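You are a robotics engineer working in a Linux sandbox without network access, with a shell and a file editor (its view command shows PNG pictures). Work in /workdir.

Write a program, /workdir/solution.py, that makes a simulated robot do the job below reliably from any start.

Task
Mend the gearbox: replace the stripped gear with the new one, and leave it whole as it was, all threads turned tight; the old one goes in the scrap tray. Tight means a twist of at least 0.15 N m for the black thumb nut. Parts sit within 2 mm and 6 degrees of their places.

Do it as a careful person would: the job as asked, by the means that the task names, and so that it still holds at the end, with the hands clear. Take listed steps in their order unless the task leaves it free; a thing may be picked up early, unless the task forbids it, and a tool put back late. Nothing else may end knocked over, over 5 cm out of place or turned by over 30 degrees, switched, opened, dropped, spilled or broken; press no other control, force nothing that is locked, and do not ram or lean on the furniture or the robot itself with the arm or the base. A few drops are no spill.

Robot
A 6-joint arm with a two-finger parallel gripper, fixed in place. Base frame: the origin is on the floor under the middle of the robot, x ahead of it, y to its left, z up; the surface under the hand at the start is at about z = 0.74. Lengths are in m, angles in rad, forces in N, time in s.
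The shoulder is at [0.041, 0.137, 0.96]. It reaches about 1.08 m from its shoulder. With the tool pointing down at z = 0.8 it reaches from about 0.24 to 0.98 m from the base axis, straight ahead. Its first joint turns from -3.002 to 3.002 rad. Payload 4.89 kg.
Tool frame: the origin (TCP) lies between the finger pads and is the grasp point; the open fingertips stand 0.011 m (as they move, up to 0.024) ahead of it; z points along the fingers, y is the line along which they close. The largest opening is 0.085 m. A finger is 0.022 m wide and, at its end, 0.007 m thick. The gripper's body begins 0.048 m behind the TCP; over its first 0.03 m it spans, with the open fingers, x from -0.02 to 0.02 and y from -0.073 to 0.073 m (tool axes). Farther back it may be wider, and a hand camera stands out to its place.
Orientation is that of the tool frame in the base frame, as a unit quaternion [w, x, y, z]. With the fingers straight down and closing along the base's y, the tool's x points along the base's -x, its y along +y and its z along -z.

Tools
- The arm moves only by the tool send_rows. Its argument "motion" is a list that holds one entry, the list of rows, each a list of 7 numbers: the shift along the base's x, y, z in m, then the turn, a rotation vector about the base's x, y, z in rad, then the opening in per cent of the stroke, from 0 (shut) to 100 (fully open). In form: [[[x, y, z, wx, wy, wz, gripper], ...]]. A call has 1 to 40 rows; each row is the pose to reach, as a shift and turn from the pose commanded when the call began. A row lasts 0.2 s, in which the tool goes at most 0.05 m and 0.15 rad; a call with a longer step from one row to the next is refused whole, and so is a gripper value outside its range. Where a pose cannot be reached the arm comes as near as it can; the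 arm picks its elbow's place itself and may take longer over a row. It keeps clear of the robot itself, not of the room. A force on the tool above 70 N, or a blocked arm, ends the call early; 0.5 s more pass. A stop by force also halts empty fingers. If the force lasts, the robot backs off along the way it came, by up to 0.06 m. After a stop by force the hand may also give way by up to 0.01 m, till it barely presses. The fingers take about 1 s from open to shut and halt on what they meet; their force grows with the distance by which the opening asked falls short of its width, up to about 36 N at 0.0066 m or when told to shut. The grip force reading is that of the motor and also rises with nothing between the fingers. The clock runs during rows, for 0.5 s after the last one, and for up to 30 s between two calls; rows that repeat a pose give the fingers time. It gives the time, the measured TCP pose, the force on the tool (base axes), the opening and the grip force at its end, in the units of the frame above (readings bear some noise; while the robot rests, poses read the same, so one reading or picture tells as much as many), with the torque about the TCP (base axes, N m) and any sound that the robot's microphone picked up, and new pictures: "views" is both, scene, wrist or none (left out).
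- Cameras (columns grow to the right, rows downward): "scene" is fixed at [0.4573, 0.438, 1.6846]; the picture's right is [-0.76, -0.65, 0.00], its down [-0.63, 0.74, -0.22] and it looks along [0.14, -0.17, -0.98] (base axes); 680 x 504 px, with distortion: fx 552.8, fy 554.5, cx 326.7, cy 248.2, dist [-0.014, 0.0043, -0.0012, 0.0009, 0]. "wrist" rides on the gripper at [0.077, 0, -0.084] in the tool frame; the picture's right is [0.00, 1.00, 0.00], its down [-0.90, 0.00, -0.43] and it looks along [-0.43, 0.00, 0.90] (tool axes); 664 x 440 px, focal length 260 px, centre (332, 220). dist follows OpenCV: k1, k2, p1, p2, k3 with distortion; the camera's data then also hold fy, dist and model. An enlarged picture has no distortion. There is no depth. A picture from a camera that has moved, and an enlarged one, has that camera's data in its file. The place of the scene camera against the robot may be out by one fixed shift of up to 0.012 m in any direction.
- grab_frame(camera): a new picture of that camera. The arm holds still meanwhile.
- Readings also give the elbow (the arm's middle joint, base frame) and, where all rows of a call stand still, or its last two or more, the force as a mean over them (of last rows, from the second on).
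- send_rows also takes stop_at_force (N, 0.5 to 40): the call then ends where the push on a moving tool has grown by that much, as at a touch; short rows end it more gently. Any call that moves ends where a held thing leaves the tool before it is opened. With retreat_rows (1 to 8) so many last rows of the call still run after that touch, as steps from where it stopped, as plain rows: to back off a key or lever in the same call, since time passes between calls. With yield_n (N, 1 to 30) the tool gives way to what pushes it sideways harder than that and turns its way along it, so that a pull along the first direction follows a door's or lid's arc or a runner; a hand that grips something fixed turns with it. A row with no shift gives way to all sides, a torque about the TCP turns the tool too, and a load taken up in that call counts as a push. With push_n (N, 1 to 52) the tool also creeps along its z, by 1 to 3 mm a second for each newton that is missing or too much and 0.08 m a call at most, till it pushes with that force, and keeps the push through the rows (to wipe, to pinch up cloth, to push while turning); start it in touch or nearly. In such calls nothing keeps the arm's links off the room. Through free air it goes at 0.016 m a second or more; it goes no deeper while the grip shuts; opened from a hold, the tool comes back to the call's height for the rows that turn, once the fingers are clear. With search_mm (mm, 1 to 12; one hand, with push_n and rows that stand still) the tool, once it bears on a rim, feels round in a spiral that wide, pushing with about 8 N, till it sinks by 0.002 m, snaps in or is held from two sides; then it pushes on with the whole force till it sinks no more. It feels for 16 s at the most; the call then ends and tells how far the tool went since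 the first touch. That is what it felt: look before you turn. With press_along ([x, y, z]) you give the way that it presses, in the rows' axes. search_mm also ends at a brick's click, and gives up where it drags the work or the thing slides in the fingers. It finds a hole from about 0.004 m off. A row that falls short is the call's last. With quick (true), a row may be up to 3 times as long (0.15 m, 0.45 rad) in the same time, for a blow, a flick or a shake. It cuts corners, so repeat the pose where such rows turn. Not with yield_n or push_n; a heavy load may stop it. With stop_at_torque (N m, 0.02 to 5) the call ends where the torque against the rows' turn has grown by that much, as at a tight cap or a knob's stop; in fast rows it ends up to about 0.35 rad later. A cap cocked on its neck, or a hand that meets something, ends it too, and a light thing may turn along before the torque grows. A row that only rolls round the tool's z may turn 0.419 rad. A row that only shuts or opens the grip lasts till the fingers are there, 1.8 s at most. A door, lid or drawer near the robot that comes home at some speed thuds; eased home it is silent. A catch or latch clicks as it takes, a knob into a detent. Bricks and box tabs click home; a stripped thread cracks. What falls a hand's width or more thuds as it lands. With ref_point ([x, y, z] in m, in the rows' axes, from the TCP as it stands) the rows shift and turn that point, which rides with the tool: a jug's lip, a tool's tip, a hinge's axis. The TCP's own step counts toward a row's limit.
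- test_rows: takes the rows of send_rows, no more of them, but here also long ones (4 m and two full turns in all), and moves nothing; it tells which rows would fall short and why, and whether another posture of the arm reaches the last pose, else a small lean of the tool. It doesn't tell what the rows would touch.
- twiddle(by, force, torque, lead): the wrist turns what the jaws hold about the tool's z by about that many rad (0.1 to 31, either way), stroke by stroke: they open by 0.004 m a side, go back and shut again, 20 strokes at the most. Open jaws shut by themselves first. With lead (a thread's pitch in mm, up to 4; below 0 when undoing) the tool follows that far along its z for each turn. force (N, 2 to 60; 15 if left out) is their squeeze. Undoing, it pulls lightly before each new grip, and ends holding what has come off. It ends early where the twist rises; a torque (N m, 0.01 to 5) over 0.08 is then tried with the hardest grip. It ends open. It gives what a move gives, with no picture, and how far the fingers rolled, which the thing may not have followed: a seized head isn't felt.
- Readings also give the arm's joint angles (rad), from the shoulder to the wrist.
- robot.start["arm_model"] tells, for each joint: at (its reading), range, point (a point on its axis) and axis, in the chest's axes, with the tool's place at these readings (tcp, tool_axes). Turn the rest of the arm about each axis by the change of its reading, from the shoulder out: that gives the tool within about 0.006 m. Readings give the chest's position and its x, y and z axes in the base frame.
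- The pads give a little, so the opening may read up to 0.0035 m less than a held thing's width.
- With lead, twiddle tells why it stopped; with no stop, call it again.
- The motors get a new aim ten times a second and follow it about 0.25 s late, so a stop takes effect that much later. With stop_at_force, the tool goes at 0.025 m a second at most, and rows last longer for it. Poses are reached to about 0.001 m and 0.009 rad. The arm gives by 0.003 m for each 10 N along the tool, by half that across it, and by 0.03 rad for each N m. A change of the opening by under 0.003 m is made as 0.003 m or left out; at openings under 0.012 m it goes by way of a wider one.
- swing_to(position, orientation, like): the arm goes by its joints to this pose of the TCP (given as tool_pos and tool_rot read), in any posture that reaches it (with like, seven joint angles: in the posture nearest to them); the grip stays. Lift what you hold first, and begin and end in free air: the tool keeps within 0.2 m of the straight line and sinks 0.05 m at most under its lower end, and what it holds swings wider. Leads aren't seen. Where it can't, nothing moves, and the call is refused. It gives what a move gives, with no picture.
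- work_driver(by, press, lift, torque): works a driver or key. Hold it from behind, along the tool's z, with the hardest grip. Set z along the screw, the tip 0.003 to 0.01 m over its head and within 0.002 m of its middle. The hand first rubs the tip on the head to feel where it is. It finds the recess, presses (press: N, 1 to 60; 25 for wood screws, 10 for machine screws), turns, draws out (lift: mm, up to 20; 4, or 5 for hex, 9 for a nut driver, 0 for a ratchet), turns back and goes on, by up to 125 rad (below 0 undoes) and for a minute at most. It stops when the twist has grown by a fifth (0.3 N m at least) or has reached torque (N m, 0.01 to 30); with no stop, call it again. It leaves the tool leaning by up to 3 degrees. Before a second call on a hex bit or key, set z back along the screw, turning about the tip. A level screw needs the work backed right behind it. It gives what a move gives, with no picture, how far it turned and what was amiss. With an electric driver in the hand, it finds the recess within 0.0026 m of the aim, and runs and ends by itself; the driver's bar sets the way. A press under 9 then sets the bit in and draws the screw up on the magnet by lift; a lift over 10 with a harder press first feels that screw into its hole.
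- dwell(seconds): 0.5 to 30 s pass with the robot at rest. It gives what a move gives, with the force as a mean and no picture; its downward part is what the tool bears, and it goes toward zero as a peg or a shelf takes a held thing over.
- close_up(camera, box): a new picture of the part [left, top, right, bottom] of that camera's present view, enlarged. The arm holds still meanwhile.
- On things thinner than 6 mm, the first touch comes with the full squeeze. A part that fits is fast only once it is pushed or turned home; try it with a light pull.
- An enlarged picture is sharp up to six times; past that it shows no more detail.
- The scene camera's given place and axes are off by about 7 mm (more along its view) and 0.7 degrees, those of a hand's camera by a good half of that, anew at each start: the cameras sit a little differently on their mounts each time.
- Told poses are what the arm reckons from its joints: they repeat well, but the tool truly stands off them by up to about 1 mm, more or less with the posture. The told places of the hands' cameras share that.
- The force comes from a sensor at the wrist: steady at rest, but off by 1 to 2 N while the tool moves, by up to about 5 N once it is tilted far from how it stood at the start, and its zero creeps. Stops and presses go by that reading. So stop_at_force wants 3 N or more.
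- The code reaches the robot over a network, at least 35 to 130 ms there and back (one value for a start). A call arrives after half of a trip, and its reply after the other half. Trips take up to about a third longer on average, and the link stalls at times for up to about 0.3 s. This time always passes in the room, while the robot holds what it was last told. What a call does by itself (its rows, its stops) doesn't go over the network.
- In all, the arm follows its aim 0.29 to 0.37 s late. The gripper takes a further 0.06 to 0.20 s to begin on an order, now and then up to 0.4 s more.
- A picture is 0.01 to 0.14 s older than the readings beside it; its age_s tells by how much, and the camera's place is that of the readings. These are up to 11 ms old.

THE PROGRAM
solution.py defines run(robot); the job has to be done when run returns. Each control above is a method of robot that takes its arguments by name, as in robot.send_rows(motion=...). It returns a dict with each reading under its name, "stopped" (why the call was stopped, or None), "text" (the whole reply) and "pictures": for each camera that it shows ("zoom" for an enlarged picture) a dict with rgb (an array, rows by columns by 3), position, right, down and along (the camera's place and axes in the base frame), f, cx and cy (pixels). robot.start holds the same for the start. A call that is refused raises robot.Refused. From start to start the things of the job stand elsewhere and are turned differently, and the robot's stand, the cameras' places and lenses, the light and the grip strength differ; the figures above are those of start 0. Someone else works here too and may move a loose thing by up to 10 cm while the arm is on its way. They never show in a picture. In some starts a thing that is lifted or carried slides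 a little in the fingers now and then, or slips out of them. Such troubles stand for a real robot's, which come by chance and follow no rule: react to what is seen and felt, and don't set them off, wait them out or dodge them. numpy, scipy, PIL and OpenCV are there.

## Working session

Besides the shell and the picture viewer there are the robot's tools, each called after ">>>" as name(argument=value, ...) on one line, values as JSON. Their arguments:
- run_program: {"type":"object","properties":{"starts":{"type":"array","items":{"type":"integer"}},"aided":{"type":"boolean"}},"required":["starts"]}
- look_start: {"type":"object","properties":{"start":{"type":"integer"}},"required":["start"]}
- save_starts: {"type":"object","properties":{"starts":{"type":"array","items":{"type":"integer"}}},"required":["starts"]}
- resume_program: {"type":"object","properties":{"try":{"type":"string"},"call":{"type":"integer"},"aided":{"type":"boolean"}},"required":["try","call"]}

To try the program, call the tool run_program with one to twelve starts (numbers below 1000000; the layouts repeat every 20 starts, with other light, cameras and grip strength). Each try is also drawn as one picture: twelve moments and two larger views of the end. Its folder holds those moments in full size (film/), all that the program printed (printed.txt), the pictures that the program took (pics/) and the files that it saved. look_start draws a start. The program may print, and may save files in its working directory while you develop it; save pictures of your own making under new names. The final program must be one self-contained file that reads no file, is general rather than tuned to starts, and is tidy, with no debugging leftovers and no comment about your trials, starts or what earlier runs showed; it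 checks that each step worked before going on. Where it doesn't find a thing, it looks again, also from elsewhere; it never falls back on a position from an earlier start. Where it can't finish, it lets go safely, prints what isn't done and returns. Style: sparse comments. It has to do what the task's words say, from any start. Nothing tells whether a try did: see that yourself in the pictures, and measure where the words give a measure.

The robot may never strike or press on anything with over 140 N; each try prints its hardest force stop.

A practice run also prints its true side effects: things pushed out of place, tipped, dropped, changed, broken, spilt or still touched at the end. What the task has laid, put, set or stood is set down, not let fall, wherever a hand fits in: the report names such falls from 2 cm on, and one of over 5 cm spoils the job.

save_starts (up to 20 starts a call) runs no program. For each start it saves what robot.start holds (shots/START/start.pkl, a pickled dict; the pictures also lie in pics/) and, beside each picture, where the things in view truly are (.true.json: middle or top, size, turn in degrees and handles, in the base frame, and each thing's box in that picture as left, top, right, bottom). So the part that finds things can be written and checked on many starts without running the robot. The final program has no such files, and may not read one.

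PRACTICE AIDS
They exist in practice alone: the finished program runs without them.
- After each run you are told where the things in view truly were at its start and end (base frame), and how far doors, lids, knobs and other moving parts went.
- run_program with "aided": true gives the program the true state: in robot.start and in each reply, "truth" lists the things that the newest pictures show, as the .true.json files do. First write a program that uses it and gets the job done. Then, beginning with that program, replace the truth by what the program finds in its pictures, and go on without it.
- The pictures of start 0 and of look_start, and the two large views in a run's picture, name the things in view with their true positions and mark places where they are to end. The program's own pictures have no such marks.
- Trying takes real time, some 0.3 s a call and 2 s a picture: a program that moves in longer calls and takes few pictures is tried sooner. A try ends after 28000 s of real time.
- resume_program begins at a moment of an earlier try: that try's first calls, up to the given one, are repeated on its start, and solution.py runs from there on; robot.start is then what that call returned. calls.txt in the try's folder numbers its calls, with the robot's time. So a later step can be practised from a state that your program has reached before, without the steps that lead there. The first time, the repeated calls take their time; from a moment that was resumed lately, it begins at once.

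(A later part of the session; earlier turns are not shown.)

View /tmp/sc0.png

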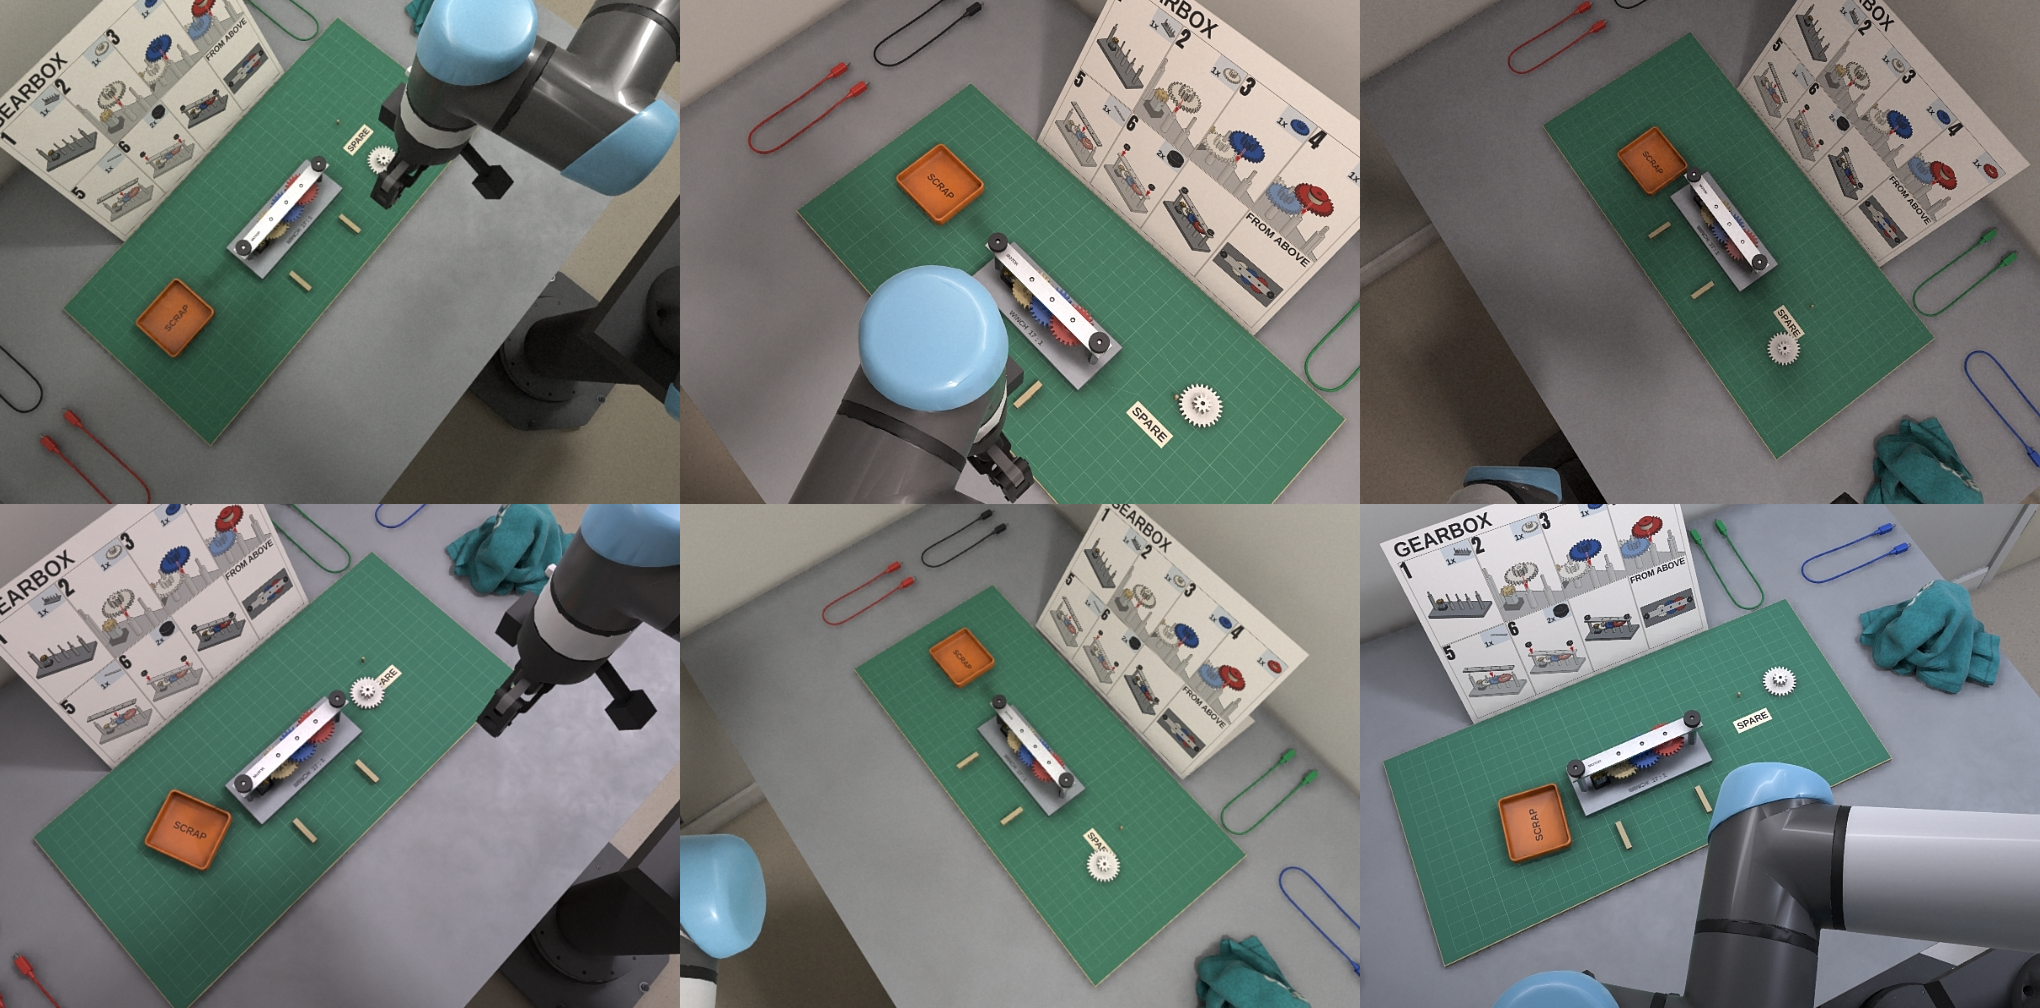

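View /tmp/sc6.png

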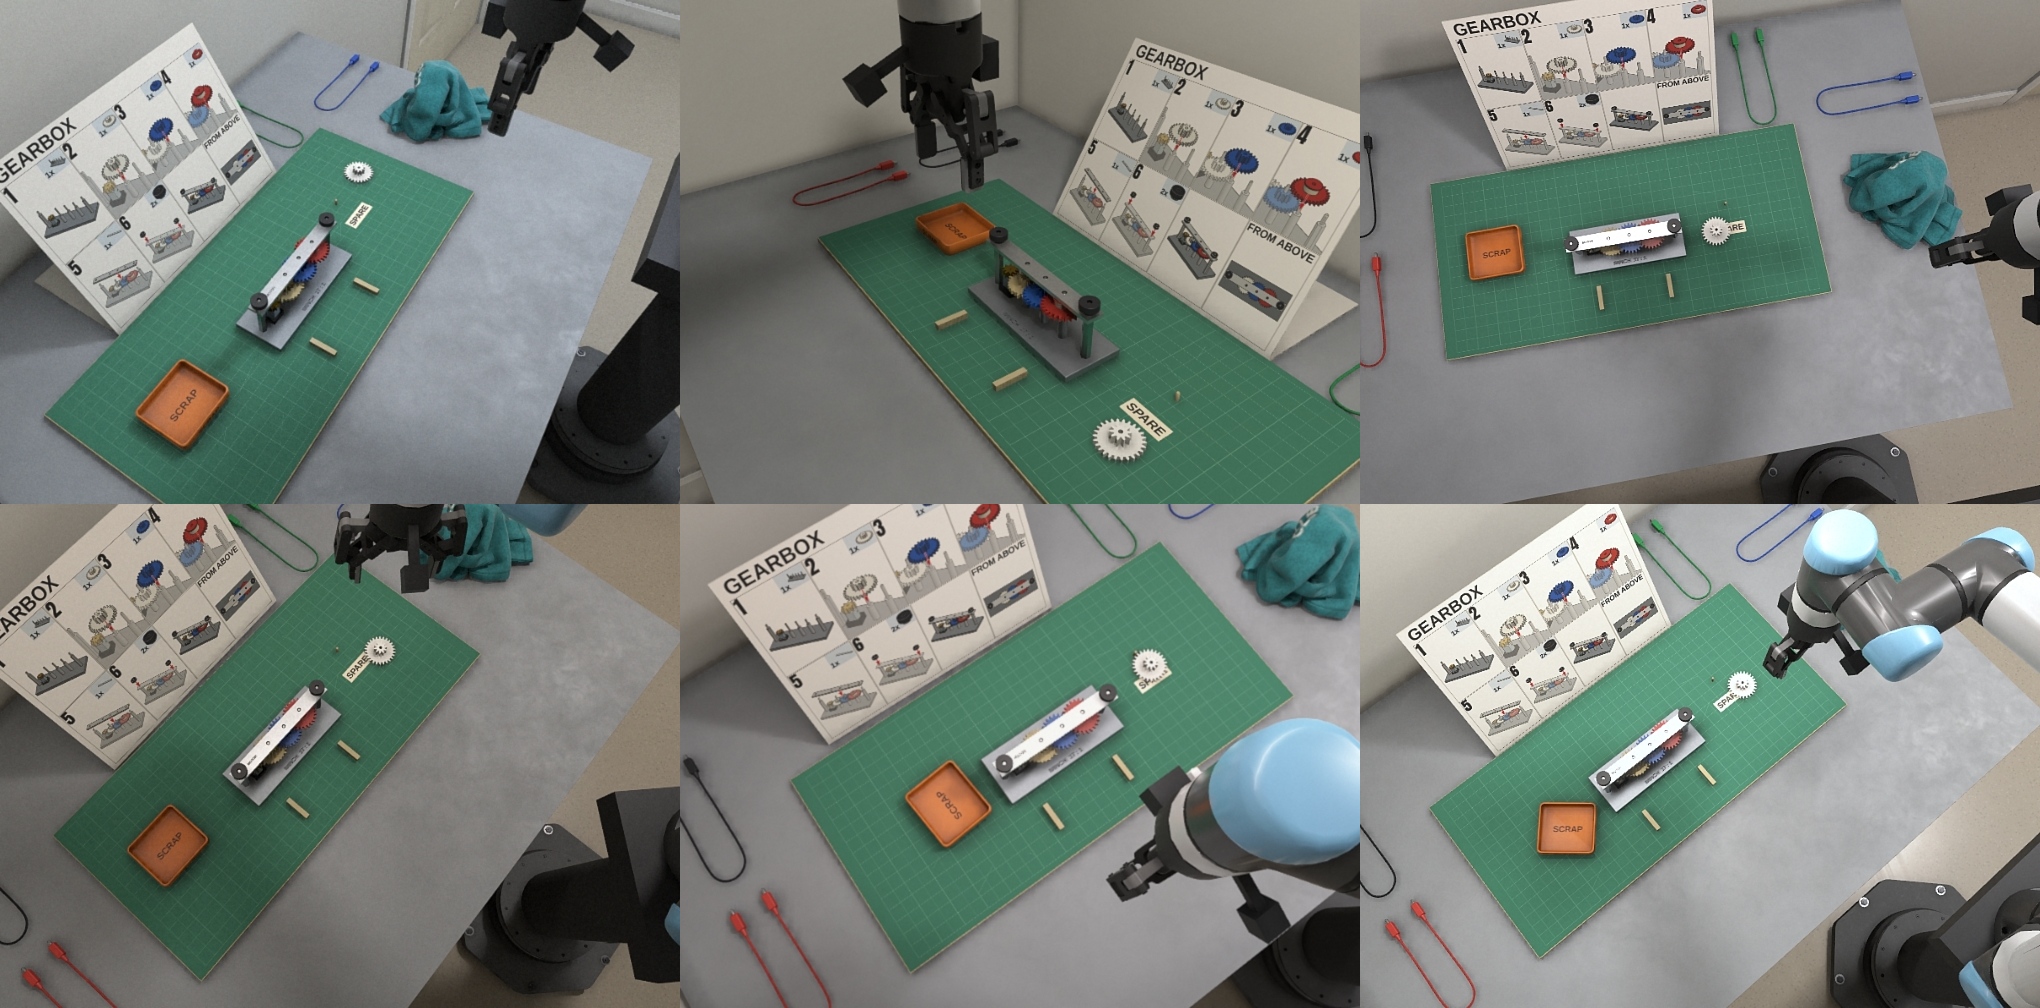

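View /tmp/wr6.png

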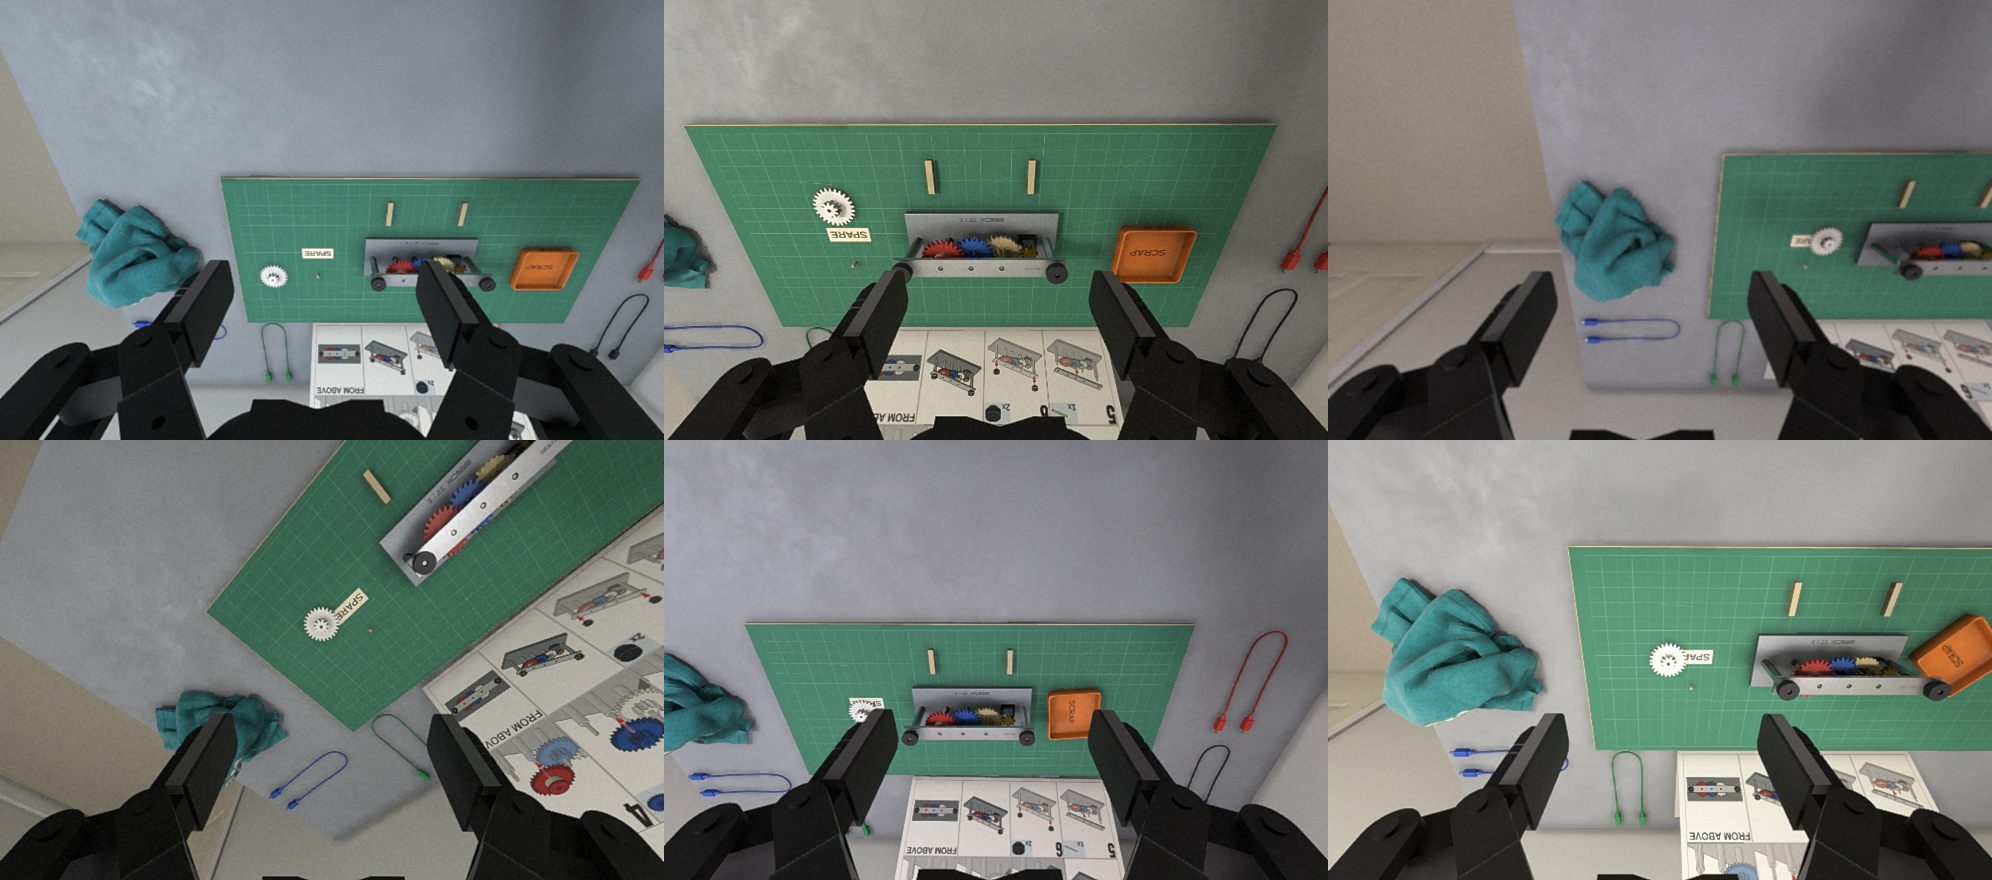

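```bash
mkdir -p /workdir/dev; cd /workdir; cat > dev/base.py <<'EOF'
import numpy as np, cv2
from scipy.spatial.transform import Rotation as Rot

def quat2R(q):
    return Rot.from_quat([q[1], q[2], q[3], q[0]]).as_matrix()

def Rz(a):
    return Rot.from_rotvec([0, 0, a]).as_matrix()

DOWN = np.diag([-1.0, 1.0, -1.0])

class Arm:
    def __init__(s, robot):
        s.r = robot
        s.last = robot.start
        s.p = np.array(s.last['tool_pos'], float)
        s.R = quat2R(s.last['tool_rot'])
        s.g = min(100., s.last['grip_width'] / 0.085 * 100)
    def note(s, o):
        s.last = o
        return o
    def pos(s): return np.array(s.last['tool_pos'])
    def sync(s):
        s.p = s.pos(); s.R = quat2R(s.last['tool_rot'])
    def go(s, p=None, R=None, g=None, step=0.04, astep=0.14, hold=0, **kw):
        p = s.p if p is None else np.array(p, float)
        R = s.R if R is None else R
        g = s.g if g is None else g
        d = p - s.p
        w = Rot.from_matrix(R @ s.R.T).as_rotvec()
        n = int(max(1, np.ceil(np.linalg.norm(d) / step), np.ceil(np.linalg.norm(w) / astep)))
        assert n + hold <= 40, n
        rows = [[*(d * k / n), *(w * k / n), g] for k in list(range(1, n + 1)) + [n] * hold]
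        o = s.note(s.r.send_rows(motion=[[[float(v) for v in r] for r in rows]], **kw))
        s.p, s.R, s.g = p, R, g
        if o['stopped']:
            s.sync()
        return o

def save(name, pic):
    import pickle
    cv2.imwrite(name + '.png', pic['rgb'][..., ::-1])
    pickle.dump(pic, open(name + '.pkl', 'wb'))
def T(o, name):
    return [t for t in o['truth'] if t['name'] == name]
EOF
cat > dev/e1.py <<'EOF'
def run(robot):
    a = Arm(robot)
    print(robot.start['truth'])
    c = np.array([0.667, 0.3, 0.824])
    def look(name, p, R, boxes=()):
        o = a.go(p, R, views='wrist')
        print(name, o['text'])
        save(name, o['pictures']['wrist'])
        for i, b in enumerate(boxes):
            z = robot.close_up(camera='wrist', box=b)
            print(z['text'], z['pictures']['zoom']['rgb'].shape, z['pictures']['zoom']['f'])
            save(f'{name}_z{i}', z['pictures']['zoom'])
    tilt = lambda t: Rot.from_rotvec([0, t, 0]).as_matrix()
    look('a', [0.64, 0.3, 0.92], DOWN, [[166,110,498,330]])
    look('leaf', [0.66, 0.3, 0.97], tilt(-0.7) @ DOWN, [[100,0,564,307]])
    look('side', [0.58, 0.3, 0.86], tilt(-0.7) @ DOWN, [[166,110,498,330]])
    look('up', [0.6, 0.3, 0.95], DOWN)
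    look('sp', [0.63, 0.11, 0.84], DOWN, [[166,110,498,330]])
EOF
cat dev/base.py dev/e1.py > solution.py
```

```text
(no output)
```

>>> run_program(starts=[0], aided=true)

```text
start 0: the program ran to its end; ended at 9 s after 9 calls; force stops 0; side effects: none; picture: runs/002_start0/film.png
truly, at the start (base frame, m): new gear middle [0.605, 0.108, 0.757], turned -41.0 degrees; blue gear middle [0.667, 0.29, 0.806], turned -90.0 degrees; red drum gear middle [0.667, 0.253, 0.813], turned -90.0 degrees; top bar middle [0.667, 0.3, 0.824], turned -90.0 degrees; black thumb nut middle [0.667, 0.39, 0.834], turned -90.0 degrees; black thumb nut middle [0.667, 0.21, 0.834], turned -90.0 degrees; stripped gear middle [0.668, 0.326, 0.799], turned -90.0 degrees; scrap top [0.692, 0.545, 0.753], turned -90.0 degrees; motor pinion middle [0.667, 0.363, 0.794], turned to -0.0 degrees (shut 0.0, open 360.0); gearbox frame middle [0.667, 0.3, 0.793], turned -90.0 degrees; gearbox project board middle [0.682, 0.3, 0.75], turned -90.0 degrees
truly, at the end (base frame, m): new gear middle [0.605, 0.108, 0.757], turned -41.0 degrees; blue gear middle [0.667, 0.29, 0.806], turned -90.0 degrees; red drum gear middle [0.667, 0.253, 0.813], turned -90.0 degrees; top bar middle [0.667, 0.3, 0.824], turned -90.0 degrees; black thumb nut middle [0.667, 0.39, 0.834], turned -90.0 degrees; black thumb nut middle [0.667, 0.21, 0.834], turned -90.0 degrees; stripped gear middle [0.668, 0.326, 0.799], turned -90.0 degrees; scrap top [0.692, 0.545, 0.753], turned -90.0 degrees; gearbox frame middle [0.667, 0.3, 0.793], turned -90.0 degrees; gearbox project board middle [0.682, 0.3, 0.75], turned -90.0 degrees; motor pinion middle [0.667, 0.363, 0.794], turned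 to -0.0 degrees (shut 0.0, open 360.0); green lead middle [0.939, -0.005, 0.743]; teal club t-shirt middle [0.669, -0.231, 0.772], its own corners (two of the hem, then the upper outer ends) [[0.665, -0.152, 0.741], [0.673, -0.224, 0.741], [0.571, -0.28, 0.741], [0.746, -0.176, 0.741]], the middle of its top edge [0.647, -0.315, 0.745], 20% lying open; gearbox leaflet middle [0.95, 0.3, 0.873], turned -90.0 degrees; blue lead middle [0.885, -0.194, 0.743]; green plug middle [1.048, 0.021, 0.746], turned -90.0 degrees
truly, parts that move: motor pinion turns from 0 (shut) to 360 (open) degrees: -0 at the start, -0 to -0 on the way, -0 at the end
_z': [0.74, 0.761]}]
a t: 1.8
tool_pos: [0.64, 0.3008, 0.9193]
tool_rot: [-0.001, -0.001, 1.0, -0.002]
contact_force: [0.3, 0.1, -0.3]
wrist_torque: [0.01, 0.01, 0.0]
grip_width: 0.0852
grip_force: 0.1
joint angles: [0.272, 0.466, 0.0, 1.576, 2.039, 1.573, 0.271]
elbow: [0.2419, 0.0581, 1.3401]
joints allow a turn about the tool's z of: [2.793, -3.316]
chest position: [0.0, 0.0001, 0.9601]
chest axes: [[1.0, 0.0, -0.0001], [0.0, 1.0, -0.0001], [0.0001, 0.0001, 1.0]]
2.00 times; it has an f, cx and cy of its own (440, 664, 3) 520.9
leaf t: 3.6
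tool_pos: [0.6598, 0.2997, 0.9706]
tool_rot: [0.341, 0.002, 0.94, 0.002]
contact_force: [2.4, 0.5, -2.1]
wrist_torque: [-0.04, 0.04, -0.06]
grip_width: 0.0852
grip_force: 0.1
joint angles: [0.34, 0.361, 0.0, 1.946, 2.974, 1.784, 0.269]
elbow: [0.1992, 0.0573, 1.3582]
joints allow a turn about the tool's z of: [2.793, -3.316]
chest position: [-0.0001, 0.0, 0.9601]
chest axes: [[1.0, 0.0, 0.0], [0.0, 1.0, 0.0], [0.0, 0.0, 1.0]]
1.43 times; it has an f, cx and cy of its own (440, 664, 3) 372.7
side t: 5.1
tool_pos: [0.5794, 0.2998, 0.86]
tool_rot: [0.344, 0.001, 0.939, 0.001]
contact_force: [2.5, 0.8, -2.1]
wrist_torque: [-0.04, 0.06, -0.1]
grip_width: 0.0852
grip_force: 0.1
joint angles: [0.401, 0.489, 0.0, 2.196, 3.346, 1.826, 0.314]
elbow: [0.2409, 0.084, 1.3351]
joints allow a turn about the tool's z of: [2.618, -3.316]
chest position: [-0.0001, 0.0, 0.9601]
chest axes: [[1.0, 0.0, 0.0], [0.0, 1.0, 0.0], [0.0, 0.0, 1.0]]
2.00 times; it has an f, cx and cy of its own (440, 664, 3) 520.9
up t: 7.0
tool_pos: [0.5994, 0.3002, 0.95]
tool_rot: [0.0, 0.001, 1.0, 0.002]
contact_force: [-0.2, 0.1, 0.2]
wrist_torque: [-0.05, -0.06, -0.01]
grip_width: 0.0852
grip_force: 0.0
joint angles: [0.288, 0.354, 0.0, 1.656, 2.011, 1.567, 0.29]
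elbow: [0.1989, 0.048, 1.359]
joints allow a turn about the tool's z of: [2.618, -3.316]
chest position: [-0.0001, 0.0, 0.9601]
chest axes: [[1.0, -0.0001, 0.0], [0.0001, 1.0, 0.0], [0.0, 0.0, 1.0]]
sp t: 8.8
tool_pos: [0.63, 0.1099, 0.84]
tool_rot: [-0.001, 0.0, 1.0, 0.004]
contact_force: [-0.3, 0.1, 0.7]
wrist_torque: [0.0, -0.05, 0.0]
grip_width: 0.0852
grip_force: 0.0
joint angles: [-0.045, 0.428, 0.0, 1.885, 2.309, 1.564, -0.045]
elbow: [0.2358, -0.0011, 1.3467]
joints allow a turn about the tool's z of: [2.967, -2.967]
chest position: [-0.0001, 0.0, 0.9601]
chest axes: [[1.0, -0.0001, 0.0], [0.0001, 1.0, 0.0], [0.0, 0.0, 1.0]]
2.00 times; it has an f, cx and cy of its own (440, 664, 3) 520.9
```

```bash
cd /workdir; ls -R runs/002_start0 | head -70; cat runs/002_start0/calls.txt; head -c 2500 runs/002_start0/printed.txt
cat > dev/m.py <<'EOF'
import sys, cv2, numpy as np
out, cols = sys.argv[1], int(sys.argv[2])
ims=[cv2.imread(f) for f in sys.argv[3:]]
h=max(i.shape[0] for i in ims); w=max(i.shape[1] for i in ims)
ims=[cv2.copyMakeBorder(i,0,h-i.shape[0],0,w-i.shape[1],cv2.BORDER_CONSTANT) for i in ims]
while len(ims)%cols: ims.append(np.zeros_like(ims[0]))
cv2.imwrite(out,np.vstack([np.hstack(ims[i:i+cols]) for i in range(0,len(ims),cols)]))
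EOF
cd runs/002_start0; python3 ../../dev/m.py /tmp/m.png 2 a.png a_z0.png side.png side_z0.png leaf_z0.png sp_z0.png
```

```text
runs/002_start0:
a.pkl
a.png
a_z0.pkl
a_z0.png
calls.txt
film
film.png
leaf.pkl
leaf.png
leaf_z0.pkl
leaf_z0.png
pics
printed.txt
side.pkl
side.png
side_z0.pkl
side_z0.png
solution.py
sp.pkl
sp.png
sp_z0.pkl
sp_z0.png
up.pkl
up.png

runs/002_start0/film:
00_0s.png
01_0s.png
02_0s.png
03_5s.png
04_5s.png
05_5s.png
06_5s.png
07_5s.png
08_5s.png
09_9s.png
10_9s.png
11_9s.png

runs/002_start0/pics:
000_scene.json
000_scene.png
000_wrist.json
000_wrist.png
001_wrist.json
001_wrist.png
002_zoom.json
002_zoom.png
003_wrist.json
003_wrist.png
004_zoom.json
004_zoom.png
005_wrist.json
005_wrist.png
007_zoom.json
007_zoom.png
008_wrist.json
008_wrist.png
009_wrist.json
009_wrist.png
010_zoom.json
010_zoom.png
1 1.8 s send_rows
2 1.9 s close_up
3 3.6 s send_rows
4 3.7 s close_up
5 5.1 s send_rows
6 5.2 s close_up
7 7.0 s send_rows
8 8.8 s send_rows
9 8.9 s close_up
[{'name': 'new gear', 'centre': [0.605, 0.108, 0.757], 'size': [0.055, 0.055, 0.016], 'yaw': -41.0, 'tilt': 0, 'foot_top_z': [0.749, 0.765]}, {'name': 'blue gear', 'centre': [0.667, 0.29, 0.806], 'size': [0.055, 0.055, 0.016], 'yaw': -90.0, 'tilt': 0, 'foot_top_z': [0.798, 0.814]}, {'name': 'red drum gear', 'centre': [0.667, 0.253, 0.813], 'size': [0.055, 0.055, 0.016], 'yaw': -90.0, 'tilt': 0, 'foot_top_z': [0.805, 0.821]}, {'name': 'top bar', 'centre': [0.667, 0.3, 0.824], 'size': [0.204, 0.024, 0.005], 'yaw': -90.0, 'tilt': 0, 'foot_top_z': [0.822, 0.827]}, {'name': 'black thumb nut', 'centre': [0.667, 0.39, 0.834], 'size': [0.025, 0.024, 0.014], 'yaw': -90.0, 'tilt': 0, 'foot_top_z': [0.827, 0.841]}, {'name': 'black thumb nut', 'centre': [0.667, 0.21, 0.834], 'size': [0.025, 0.024, 0.014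], 'yaw': -90.0, 'tilt': 0, 'foot_top_z': [0.827, 0.841]}, {'name': 'stripped gear', 'centre': [0.668, 0.326, 0.799], 'size': [0.055, 0.052, 0.016], 'yaw': -90.0, 'tilt': 0, 'foot_top_z': [0.791, 0.807]}, {'name': 'scrap', 'top': [0.692, 0.545, 0.753], 'size': [0.094, 0.084], 'yaw': -90.0}, {'name': 'motor pinion', 'centre': [0.667, 0.363, 0.794], 'moves': 'turns', 'axis': [0.0, 0.0, 1.0], 'pivot': [0.667, 0.363, 0.791], 'now': -0.0, 'shut_open': [0.0, 360.0]}, {'name': 'gearbox frame', 'centre': [0.667, 0.3, 0.793], 'size': [0.21, 0.084, 0.089], 'yaw': -90.0, 'tilt': 0, 'foot_top_z': [0.749, 0.838]}, {'name': 'gearbox project board', 'centre': [0.682, 0.3, 0.75], 'size': [0.72, 0.34, 0.021], 'yaw': -90.0, 'tilt': 0, 'foot_top_z': [0.74, 0.761]}]
a t: 1.8
tool_pos: [0.64, 0.3008, 0.9193]
tool_rot: [-0.001, -0.001, 1.0, -0.002]
contact_force: [0.3, 0.1, -0.3]
wrist_torque: [0.01, 0.01, 0.0]
grip_width: 0.0852
grip_force: 0.1
joint angles: [0.272, 0.466, 0.0, 1.576, 2.039, 1.573, 0.271]
elbow: [0.2419, 0.0581, 1.3401]
joints allow a turn about the tool's z of: [2.793, -3.316]
chest position: [0.0, 0.0001, 0.9601]
chest axes: [[1.0, 0.0, -0.0001], [0.0, 1.0, -0.0001], [0.0001, 0.0001, 1.0]]
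2.00 times; it has an f, cx and cy of its own (440, 664, 3) 520.9
leaf t: 3.6
tool_pos: [0.6598, 0.2997, 0.9706]
tool_rot: [0.341, 0.002, 0.94, 0.002]
contact_force: [2.4, 0.5, -2.1]
wrist_torque: [-0.04, 0.04, -0.06]
grip_width: 0.0852
grip_force: 0.1
joint angles: [0.34, 0.361, 0.0, 1.946, 2.974, 1.784, 0.269]
elbow: [0.1992, 0.0573, 1.3582]
joints allow a turn about the tool's z of: [2.793, -3.316]
chest position: [-0.0001, 0.0, 0.9601]
chest axes: [[1.0, 0.0, 0.0], [0.0, 1.0, 0.0], 
```

View /tmp/m.png

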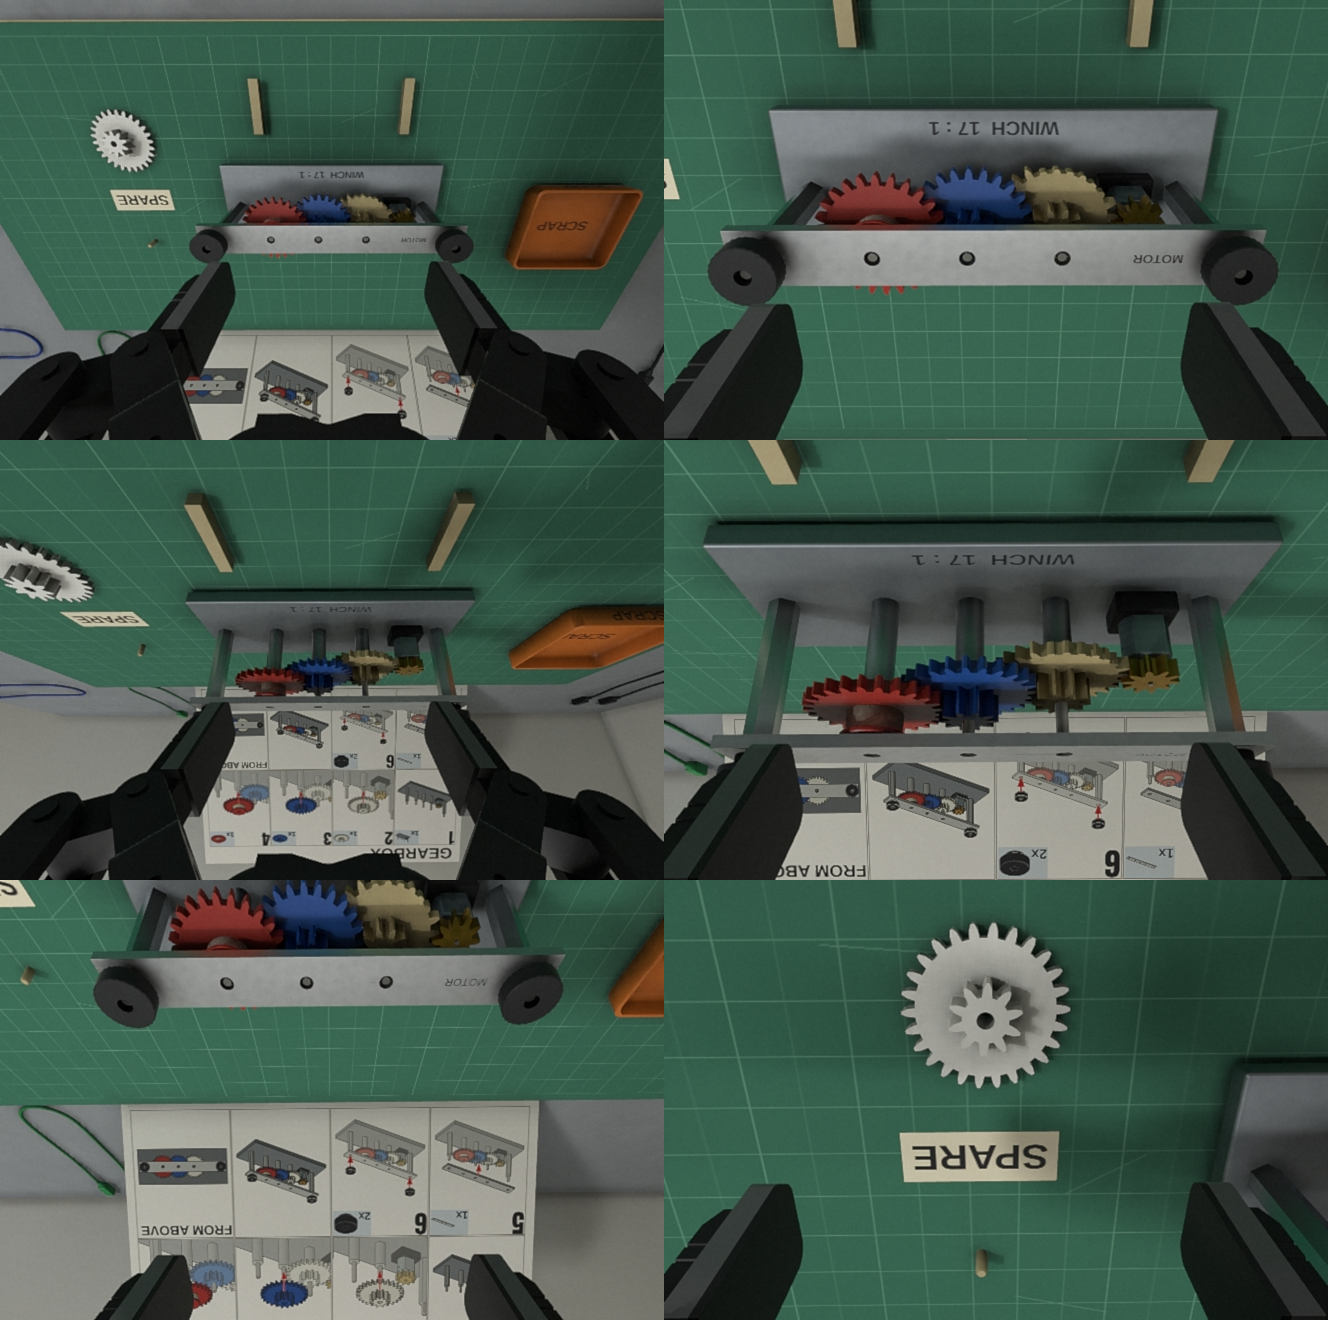

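```bash
cd /workdir; cat > dev/e2.py <<'EOF'
def short(o):
    return ' | '.join(l for l in o['text'].split('\n') if not l.startswith(('chest','elbow','joint angles')))
def run(robot):
    a = Arm(robot)
    tilt = lambda t: Rot.from_rotvec([0, t, 0]).as_matrix()
    def zoom(name, P, k):
        pic = a.last['pictures']['wrist']
        d = np.array(P) - pic['position']
        u = pic['cx'] + pic['f'] * d @ pic['right'] / (d @ pic['along']); v = pic['cy'] + pic['f'] * d @ pic['down'] / (d @ pic['along'])
        w, h = 332 / k, 220 / k
        u = np.clip(u, w, 664 - w); v = np.clip(v, h, 440 - h)
        z = robot.close_up(camera='wrist', box=[int(u - w), int(v - h), int(u + w), int(v + h)])
        save(name, z['pictures']['zoom'])
    a.go([0.70, 0.3, 0.96], tilt(-1.0) @ DOWN, views='wrist'); zoom('leaf', [0.93, 0.3, 0.87], 1.6)
    a.go([0.62, 0.39, 0.86], tilt(-0.75) @ DOWN, views='wrist'); zoom('nut', [0.667, 0.39, 0.83], 5)
    a.go([0.62, 0.3, 0.9], DOWN)
    a.go([0.55, 0.3, 0.9], DOWN)
    for w in (85, 70, 55, 40, 24, 0):
        a.go([0.55, 0.3, 0.78], DOWN, g=w / 85 * 100, hold=5)
        o = a.go([0.55, 0.3, 0.755], step=0.002, stop_at_force=4)
        print(w, short(o))
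        a.go([0.55, 0.3, 0.78])
    a.go([0.55, 0.3, 0.9], DOWN, g=50)
    a.go([0.667, 0.39, 0.9])
    o = a.go([0.667, 0.39, 0.853], step=0.01, views='wrist'); print(short(o)); zoom('pre', [0.667, 0.39, 0.835], 3)
    for i in range(3):
        o = robot.twiddle(by=-12, force=30, lead=-1.0)
        print(short(o), T(o, 'black thumb nut') if 'truth' in o else None)
        a.note(o); a.sync()
        o = robot.grab_frame(camera='wrist'); a.last = o; print(T(o, 'black thumb nut')); zoom(f'tw{i}', [0.667, 0.39, 0.835], 3)
        if 'came off' in o['text']: break
EOF
cat dev/base.py dev/e2.py > solution.py
```

```text
(no output)
```

>>> run_program(starts=[0], aided=true)

```text
start 0: the program ran to its end; ended at 220 s after 37 calls; force stops 0; side effects: none; picture: runs/003_start0/film.png
truly, at the start (base frame, m): new gear middle [0.605, 0.108, 0.757], turned -41.0 degrees; blue gear middle [0.667, 0.29, 0.806], turned -90.0 degrees; red drum gear middle [0.667, 0.253, 0.813], turned -90.0 degrees; top bar middle [0.667, 0.3, 0.824], turned -90.0 degrees; black thumb nut middle [0.667, 0.39, 0.834], turned -90.0 degrees; black thumb nut middle [0.667, 0.21, 0.834], turned -90.0 degrees; stripped gear middle [0.668, 0.326, 0.799], turned -90.0 degrees; scrap top [0.692, 0.545, 0.753], turned -90.0 degrees; motor pinion middle [0.667, 0.363, 0.794], turned to -0.0 degrees (shut 0.0, open 360.0); gearbox frame middle [0.667, 0.3, 0.793], turned -90.0 degrees; gearbox project board middle [0.682, 0.3, 0.75], turned -90.0 degrees
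truly, at the end (base frame, m): new gear middle [0.605, 0.108, 0.757], turned -41.0 degrees; blue gear middle [0.667, 0.29, 0.806], turned -90.0 degrees; top bar middle [0.667, 0.3, 0.824], turned -90.0 degrees; black thumb nut middle [0.667, 0.39, 0.84], turned 173.0 degrees; stripped gear middle [0.668, 0.327, 0.799], turned -90.0 degrees; scrap top [0.692, 0.545, 0.753], turned -90.0 degrees; gearbox frame middle [0.667, 0.3, 0.793], turned -90.0 degrees; gearbox project board middle [0.682, 0.3, 0.75], turned -90.0 degrees; scrap tray middle [0.692, 0.545, 0.759], turned -90.0 degrees; gearbox leaflet middle [0.95, 0.3, 0.873], turned -90.0 degrees; red plug middle [0.713, 0.774, 0.746], turned -90.0 degrees; red lead middle [0.604, 0.8, 0.743]
truly, parts that move: motor pinion turns from 0 (shut) to 360 (open) degrees: -0 at the start, -0 to -0 on the way, -0 at the end
] | contact_force: [-0.3, 0.6, 0.1] | mean force: [-0.25, 0.34, 0.19] | wrist_torque: [-0.08, -0.07, 0.02] | grip_width: 0.0376 | grip_force: 0.1 | fingers rolled: -12.008 | strokes: 5 [{'name': 'black thumb nut', 'centre': [0.667, 0.39, 0.836], 'size': [0.025, 0.024, 0.014], 'yaw': -123.0, 'tilt': 0, 'foot_top_z': [0.829, 0.843]}, {'name': 'black thumb nut', 'centre': [0.667, 0.21, 0.834], 'size': [0.025, 0.024, 0.014], 'yaw': -90.0, 'tilt': 0, 'foot_top_z': [0.827, 0.841]}]
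[{'name': 'black thumb nut', 'centre': [0.667, 0.39, 0.836], 'size': [0.025, 0.024, 0.014], 'yaw': -123.0, 'tilt': 0, 'foot_top_z': [0.829, 0.843]}, {'name': 'black thumb nut', 'centre': [0.667, 0.21, 0.834], 'size': [0.025, 0.024, 0.014], 'yaw': -90.0, 'tilt': 0, 'foot_top_z': [0.827, 0.841]}]
t: 157.0 | tool_pos: [0.6672, 0.3904, 0.8559] | tool_rot: [0.009, 0.84, -0.543, -0.007] | contact_force: [-0.2, 0.3, 0.5] | mean force: [-0.35, 0.06, 0.43] | wrist_torque: [-0.04, -0.07, 0.0] | grip_width: 0.0376 | grip_force: 0.0 | fingers rolled: -12.008 | strokes: 5 [{'name': 'black thumb nut', 'centre': [0.667, 0.39, 0.838], 'size': [0.025, 0.024, 0.014], 'yaw': -156.0, 'tilt': 0, 'foot_top_z': [0.831, 0.845]}, {'name': 'black thumb nut', 'centre': [0.667, 0.21, 0.834], 'size': [0.025, 0.024, 0.014], 'yaw': -90.0, 'tilt': 0, 'foot_top_z': [0.827, 0.841]}]
[{'name': 'black thumb nut', 'centre': [0.667, 0.39, 0.838], 'size': [0.025, 0.024, 0.014], 'yaw': -156.0, 'tilt': 0, 'foot_top_z': [0.831, 0.845]}, {'name': 'black thumb nut', 'centre': [0.667, 0.21, 0.834], 'size': [0.025, 0.024, 0.014], 'yaw': -90.0, 'tilt': 0, 'foot_top_z': [0.827, 0.841]}]
t: 219.8 | tool_pos: [0.6671, 0.3907, 0.8575] | tool_rot: [-0.014, -0.655, 0.755, 0.003] | contact_force: [-0.3, 0.3, 0.6] | mean force: [-0.47, 0.29, 0.47] | wrist_torque: [-0.06, -0.06, -0.02] | grip_width: 0.0376 | grip_force: 0.1 | fingers rolled: -12.008 | strokes: 5 [{'name': 'black thumb nut', 'centre': [0.667, 0.39, 0.84], 'size': [0.025, 0.024, 0.014], 'yaw': 173.0, 'tilt': 0, 'foot_top_z': [0.833, 0.847]}, {'name': 'black thumb nut', 'centre': [0.667, 0.21, 0.834], 'size': [0.025, 0.024, 0.014], 'yaw': -90.0, 'tilt': 0, 'foot_top_z': [0.827, 0.841]}]
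[{'name': 'black thumb nut', 'centre': [0.667, 0.39, 0.84], 'size': [0.025, 0.024, 0.014], 'yaw': 173.0, 'tilt': 0, 'foot_top_z': [0.833, 0.847]}, {'name': 'black thumb nut', 'centre': [0.667, 0.21, 0.834], 'size': [0.025, 0.024, 0.014], 'yaw': -90.0, 'tilt': 0, 'foot_top_z': [0.827, 0.841]}]
```

```bash
cd /workdir/runs/003_start0; cut -c1-420 printed.txt | head -9; python3 ../../dev/m.py /tmp/m.png 2 leaf.png nut.png pre.png tw2.png
```

```text
85 t: 12.5 | tool_pos: [0.5498, 0.3002, 0.7598] | tool_rot: [0.0, -0.001, 1.0, 0.0] | contact_force: [-0.2, 0.0, 1.1] | wrist_torque: [0.02, -0.03, 0.0] | grip_width: 0.0852 | grip_force: 0.1 | joints allow a turn about the tool's z of: [2.618, -3.316] | stopped in row 13: the force on the tool changed by as much as was asked; the commanded pose now lies on the row's line, as far along as the tool got
70 t: 17.8 | tool_pos: [0.5499, 0.3003, 0.7651] | tool_rot: [0.001, -0.001, 1.0, 0.0] | contact_force: [-0.6, 0.4, 1.0] | wrist_torque: [-0.06, -0.08, 0.01] | grip_width: 0.0704 | grip_force: 0.5 | joints allow a turn about the tool's z of: [2.618, -3.316] | stopped in row 10: the force on the tool changed by as much as was asked; the commanded pose now lies on the row's line, as far along as the tool got
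55 t: 22.6 | tool_pos: [0.5502, 0.2998, 0.769] | tool_rot: [0.001, 0.004, 1.0, 0.0] | contact_force: [0.2, 0.1, 0.5] | wrist_torque: [-0.02, 0.04, -0.01] | grip_width: 0.0553 | grip_force: 0.1 | joints allow a turn about the tool's z of: [2.618, -3.316] | stopped in row 8: the force on the tool changed by as much as was asked; the commanded pose now lies on the row's line, as far along as the tool got
40 t: 27.2 | tool_pos: [0.55, 0.2999, 0.7712] | tool_rot: [0.001, -0.001, 1.0, 0.0] | contact_force: [0.3, 0.2, 0.6] | wrist_torque: [-0.05, 0.03, 0.0] | grip_width: 0.0405 | grip_force: 0.2 | joints allow a turn about the tool's z of: [2.618, -3.316] | stopped in row 6: the force on the tool changed by as much as was asked; the commanded pose now lies on the row's line, as far along as the tool got
24 t: 31.8 | tool_pos: [0.5501, 0.2997, 0.7729] | tool_rot: [-0.005, -0.001, 1.0, 0.0] | contact_force: [-0.1, 0.1, 1.0] | wrist_torque: [0.01, 0.02, -0.01] | grip_width: 0.0245 | grip_force: 0.1 | joints allow a turn about the tool's z of: [2.618, -3.316] | stopped in row 6: the force on the tool changed by as much as was asked; the commanded pose now lies on the row's line, as far along as the tool got
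0 t: 36.2 | tool_pos: [0.5496, 0.2999, 0.773] | tool_rot: [0.001, -0.001, 1.0, 0.0] | contact_force: [0.2, 0.1, 0.5] | wrist_torque: [-0.02, 0.03, 0.02] | grip_width: 0.0 | grip_force: 26.1 | joints allow a turn about the tool's z of: [2.618, -3.316] | stopped in row 6: the force on the tool changed by as much as was asked; the commanded pose now lies on the row's line, as far along as the tool got
t: 41.5 | tool_pos: [0.6672, 0.3904, 0.8528] | tool_rot: [0.001, -0.001, 1.0, 0.0] | contact_force: [-0.5, 0.6, -0.1] | wrist_torque: [-0.09, -0.08, 0.02] | grip_width: 0.042 | grip_force: 0.0 | joints allow a turn about the tool's z of: [2.618, -3.316]
t: 95.1 | tool_pos: [0.6672, 0.3903, 0.8539] | tool_rot: [0.001, 0.958, -0.286, -0.007] | contact_force: [-0.3, 0.6, 0.1] | mean force: [-0.25, 0.34, 0.19] | wrist_torque: [-0.08, -0.07, 0.02] | grip_width: 0.0376 | grip_force: 0.1 | fingers rolled: -12.008 | strokes: 5 [{'name': 'black thumb nut', 'centre': [0.667, 0.39, 0.836], 'size': [0.025, 0.024, 0.014], 'yaw': -123.0, 'tilt': 0, 'foot_top_z': [0.829, 0.843]}, 
[{'name': 'black thumb nut', 'centre': [0.667, 0.39, 0.836], 'size': [0.025, 0.024, 0.014], 'yaw': -123.0, 'tilt': 0, 'foot_top_z': [0.829, 0.843]}, {'name': 'black thumb nut', 'centre': [0.667, 0.21, 0.834], 'size': [0.025, 0.024, 0.014], 'yaw': -90.0, 'tilt': 0, 'foot_top_z': [0.827, 0.841]}]
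```

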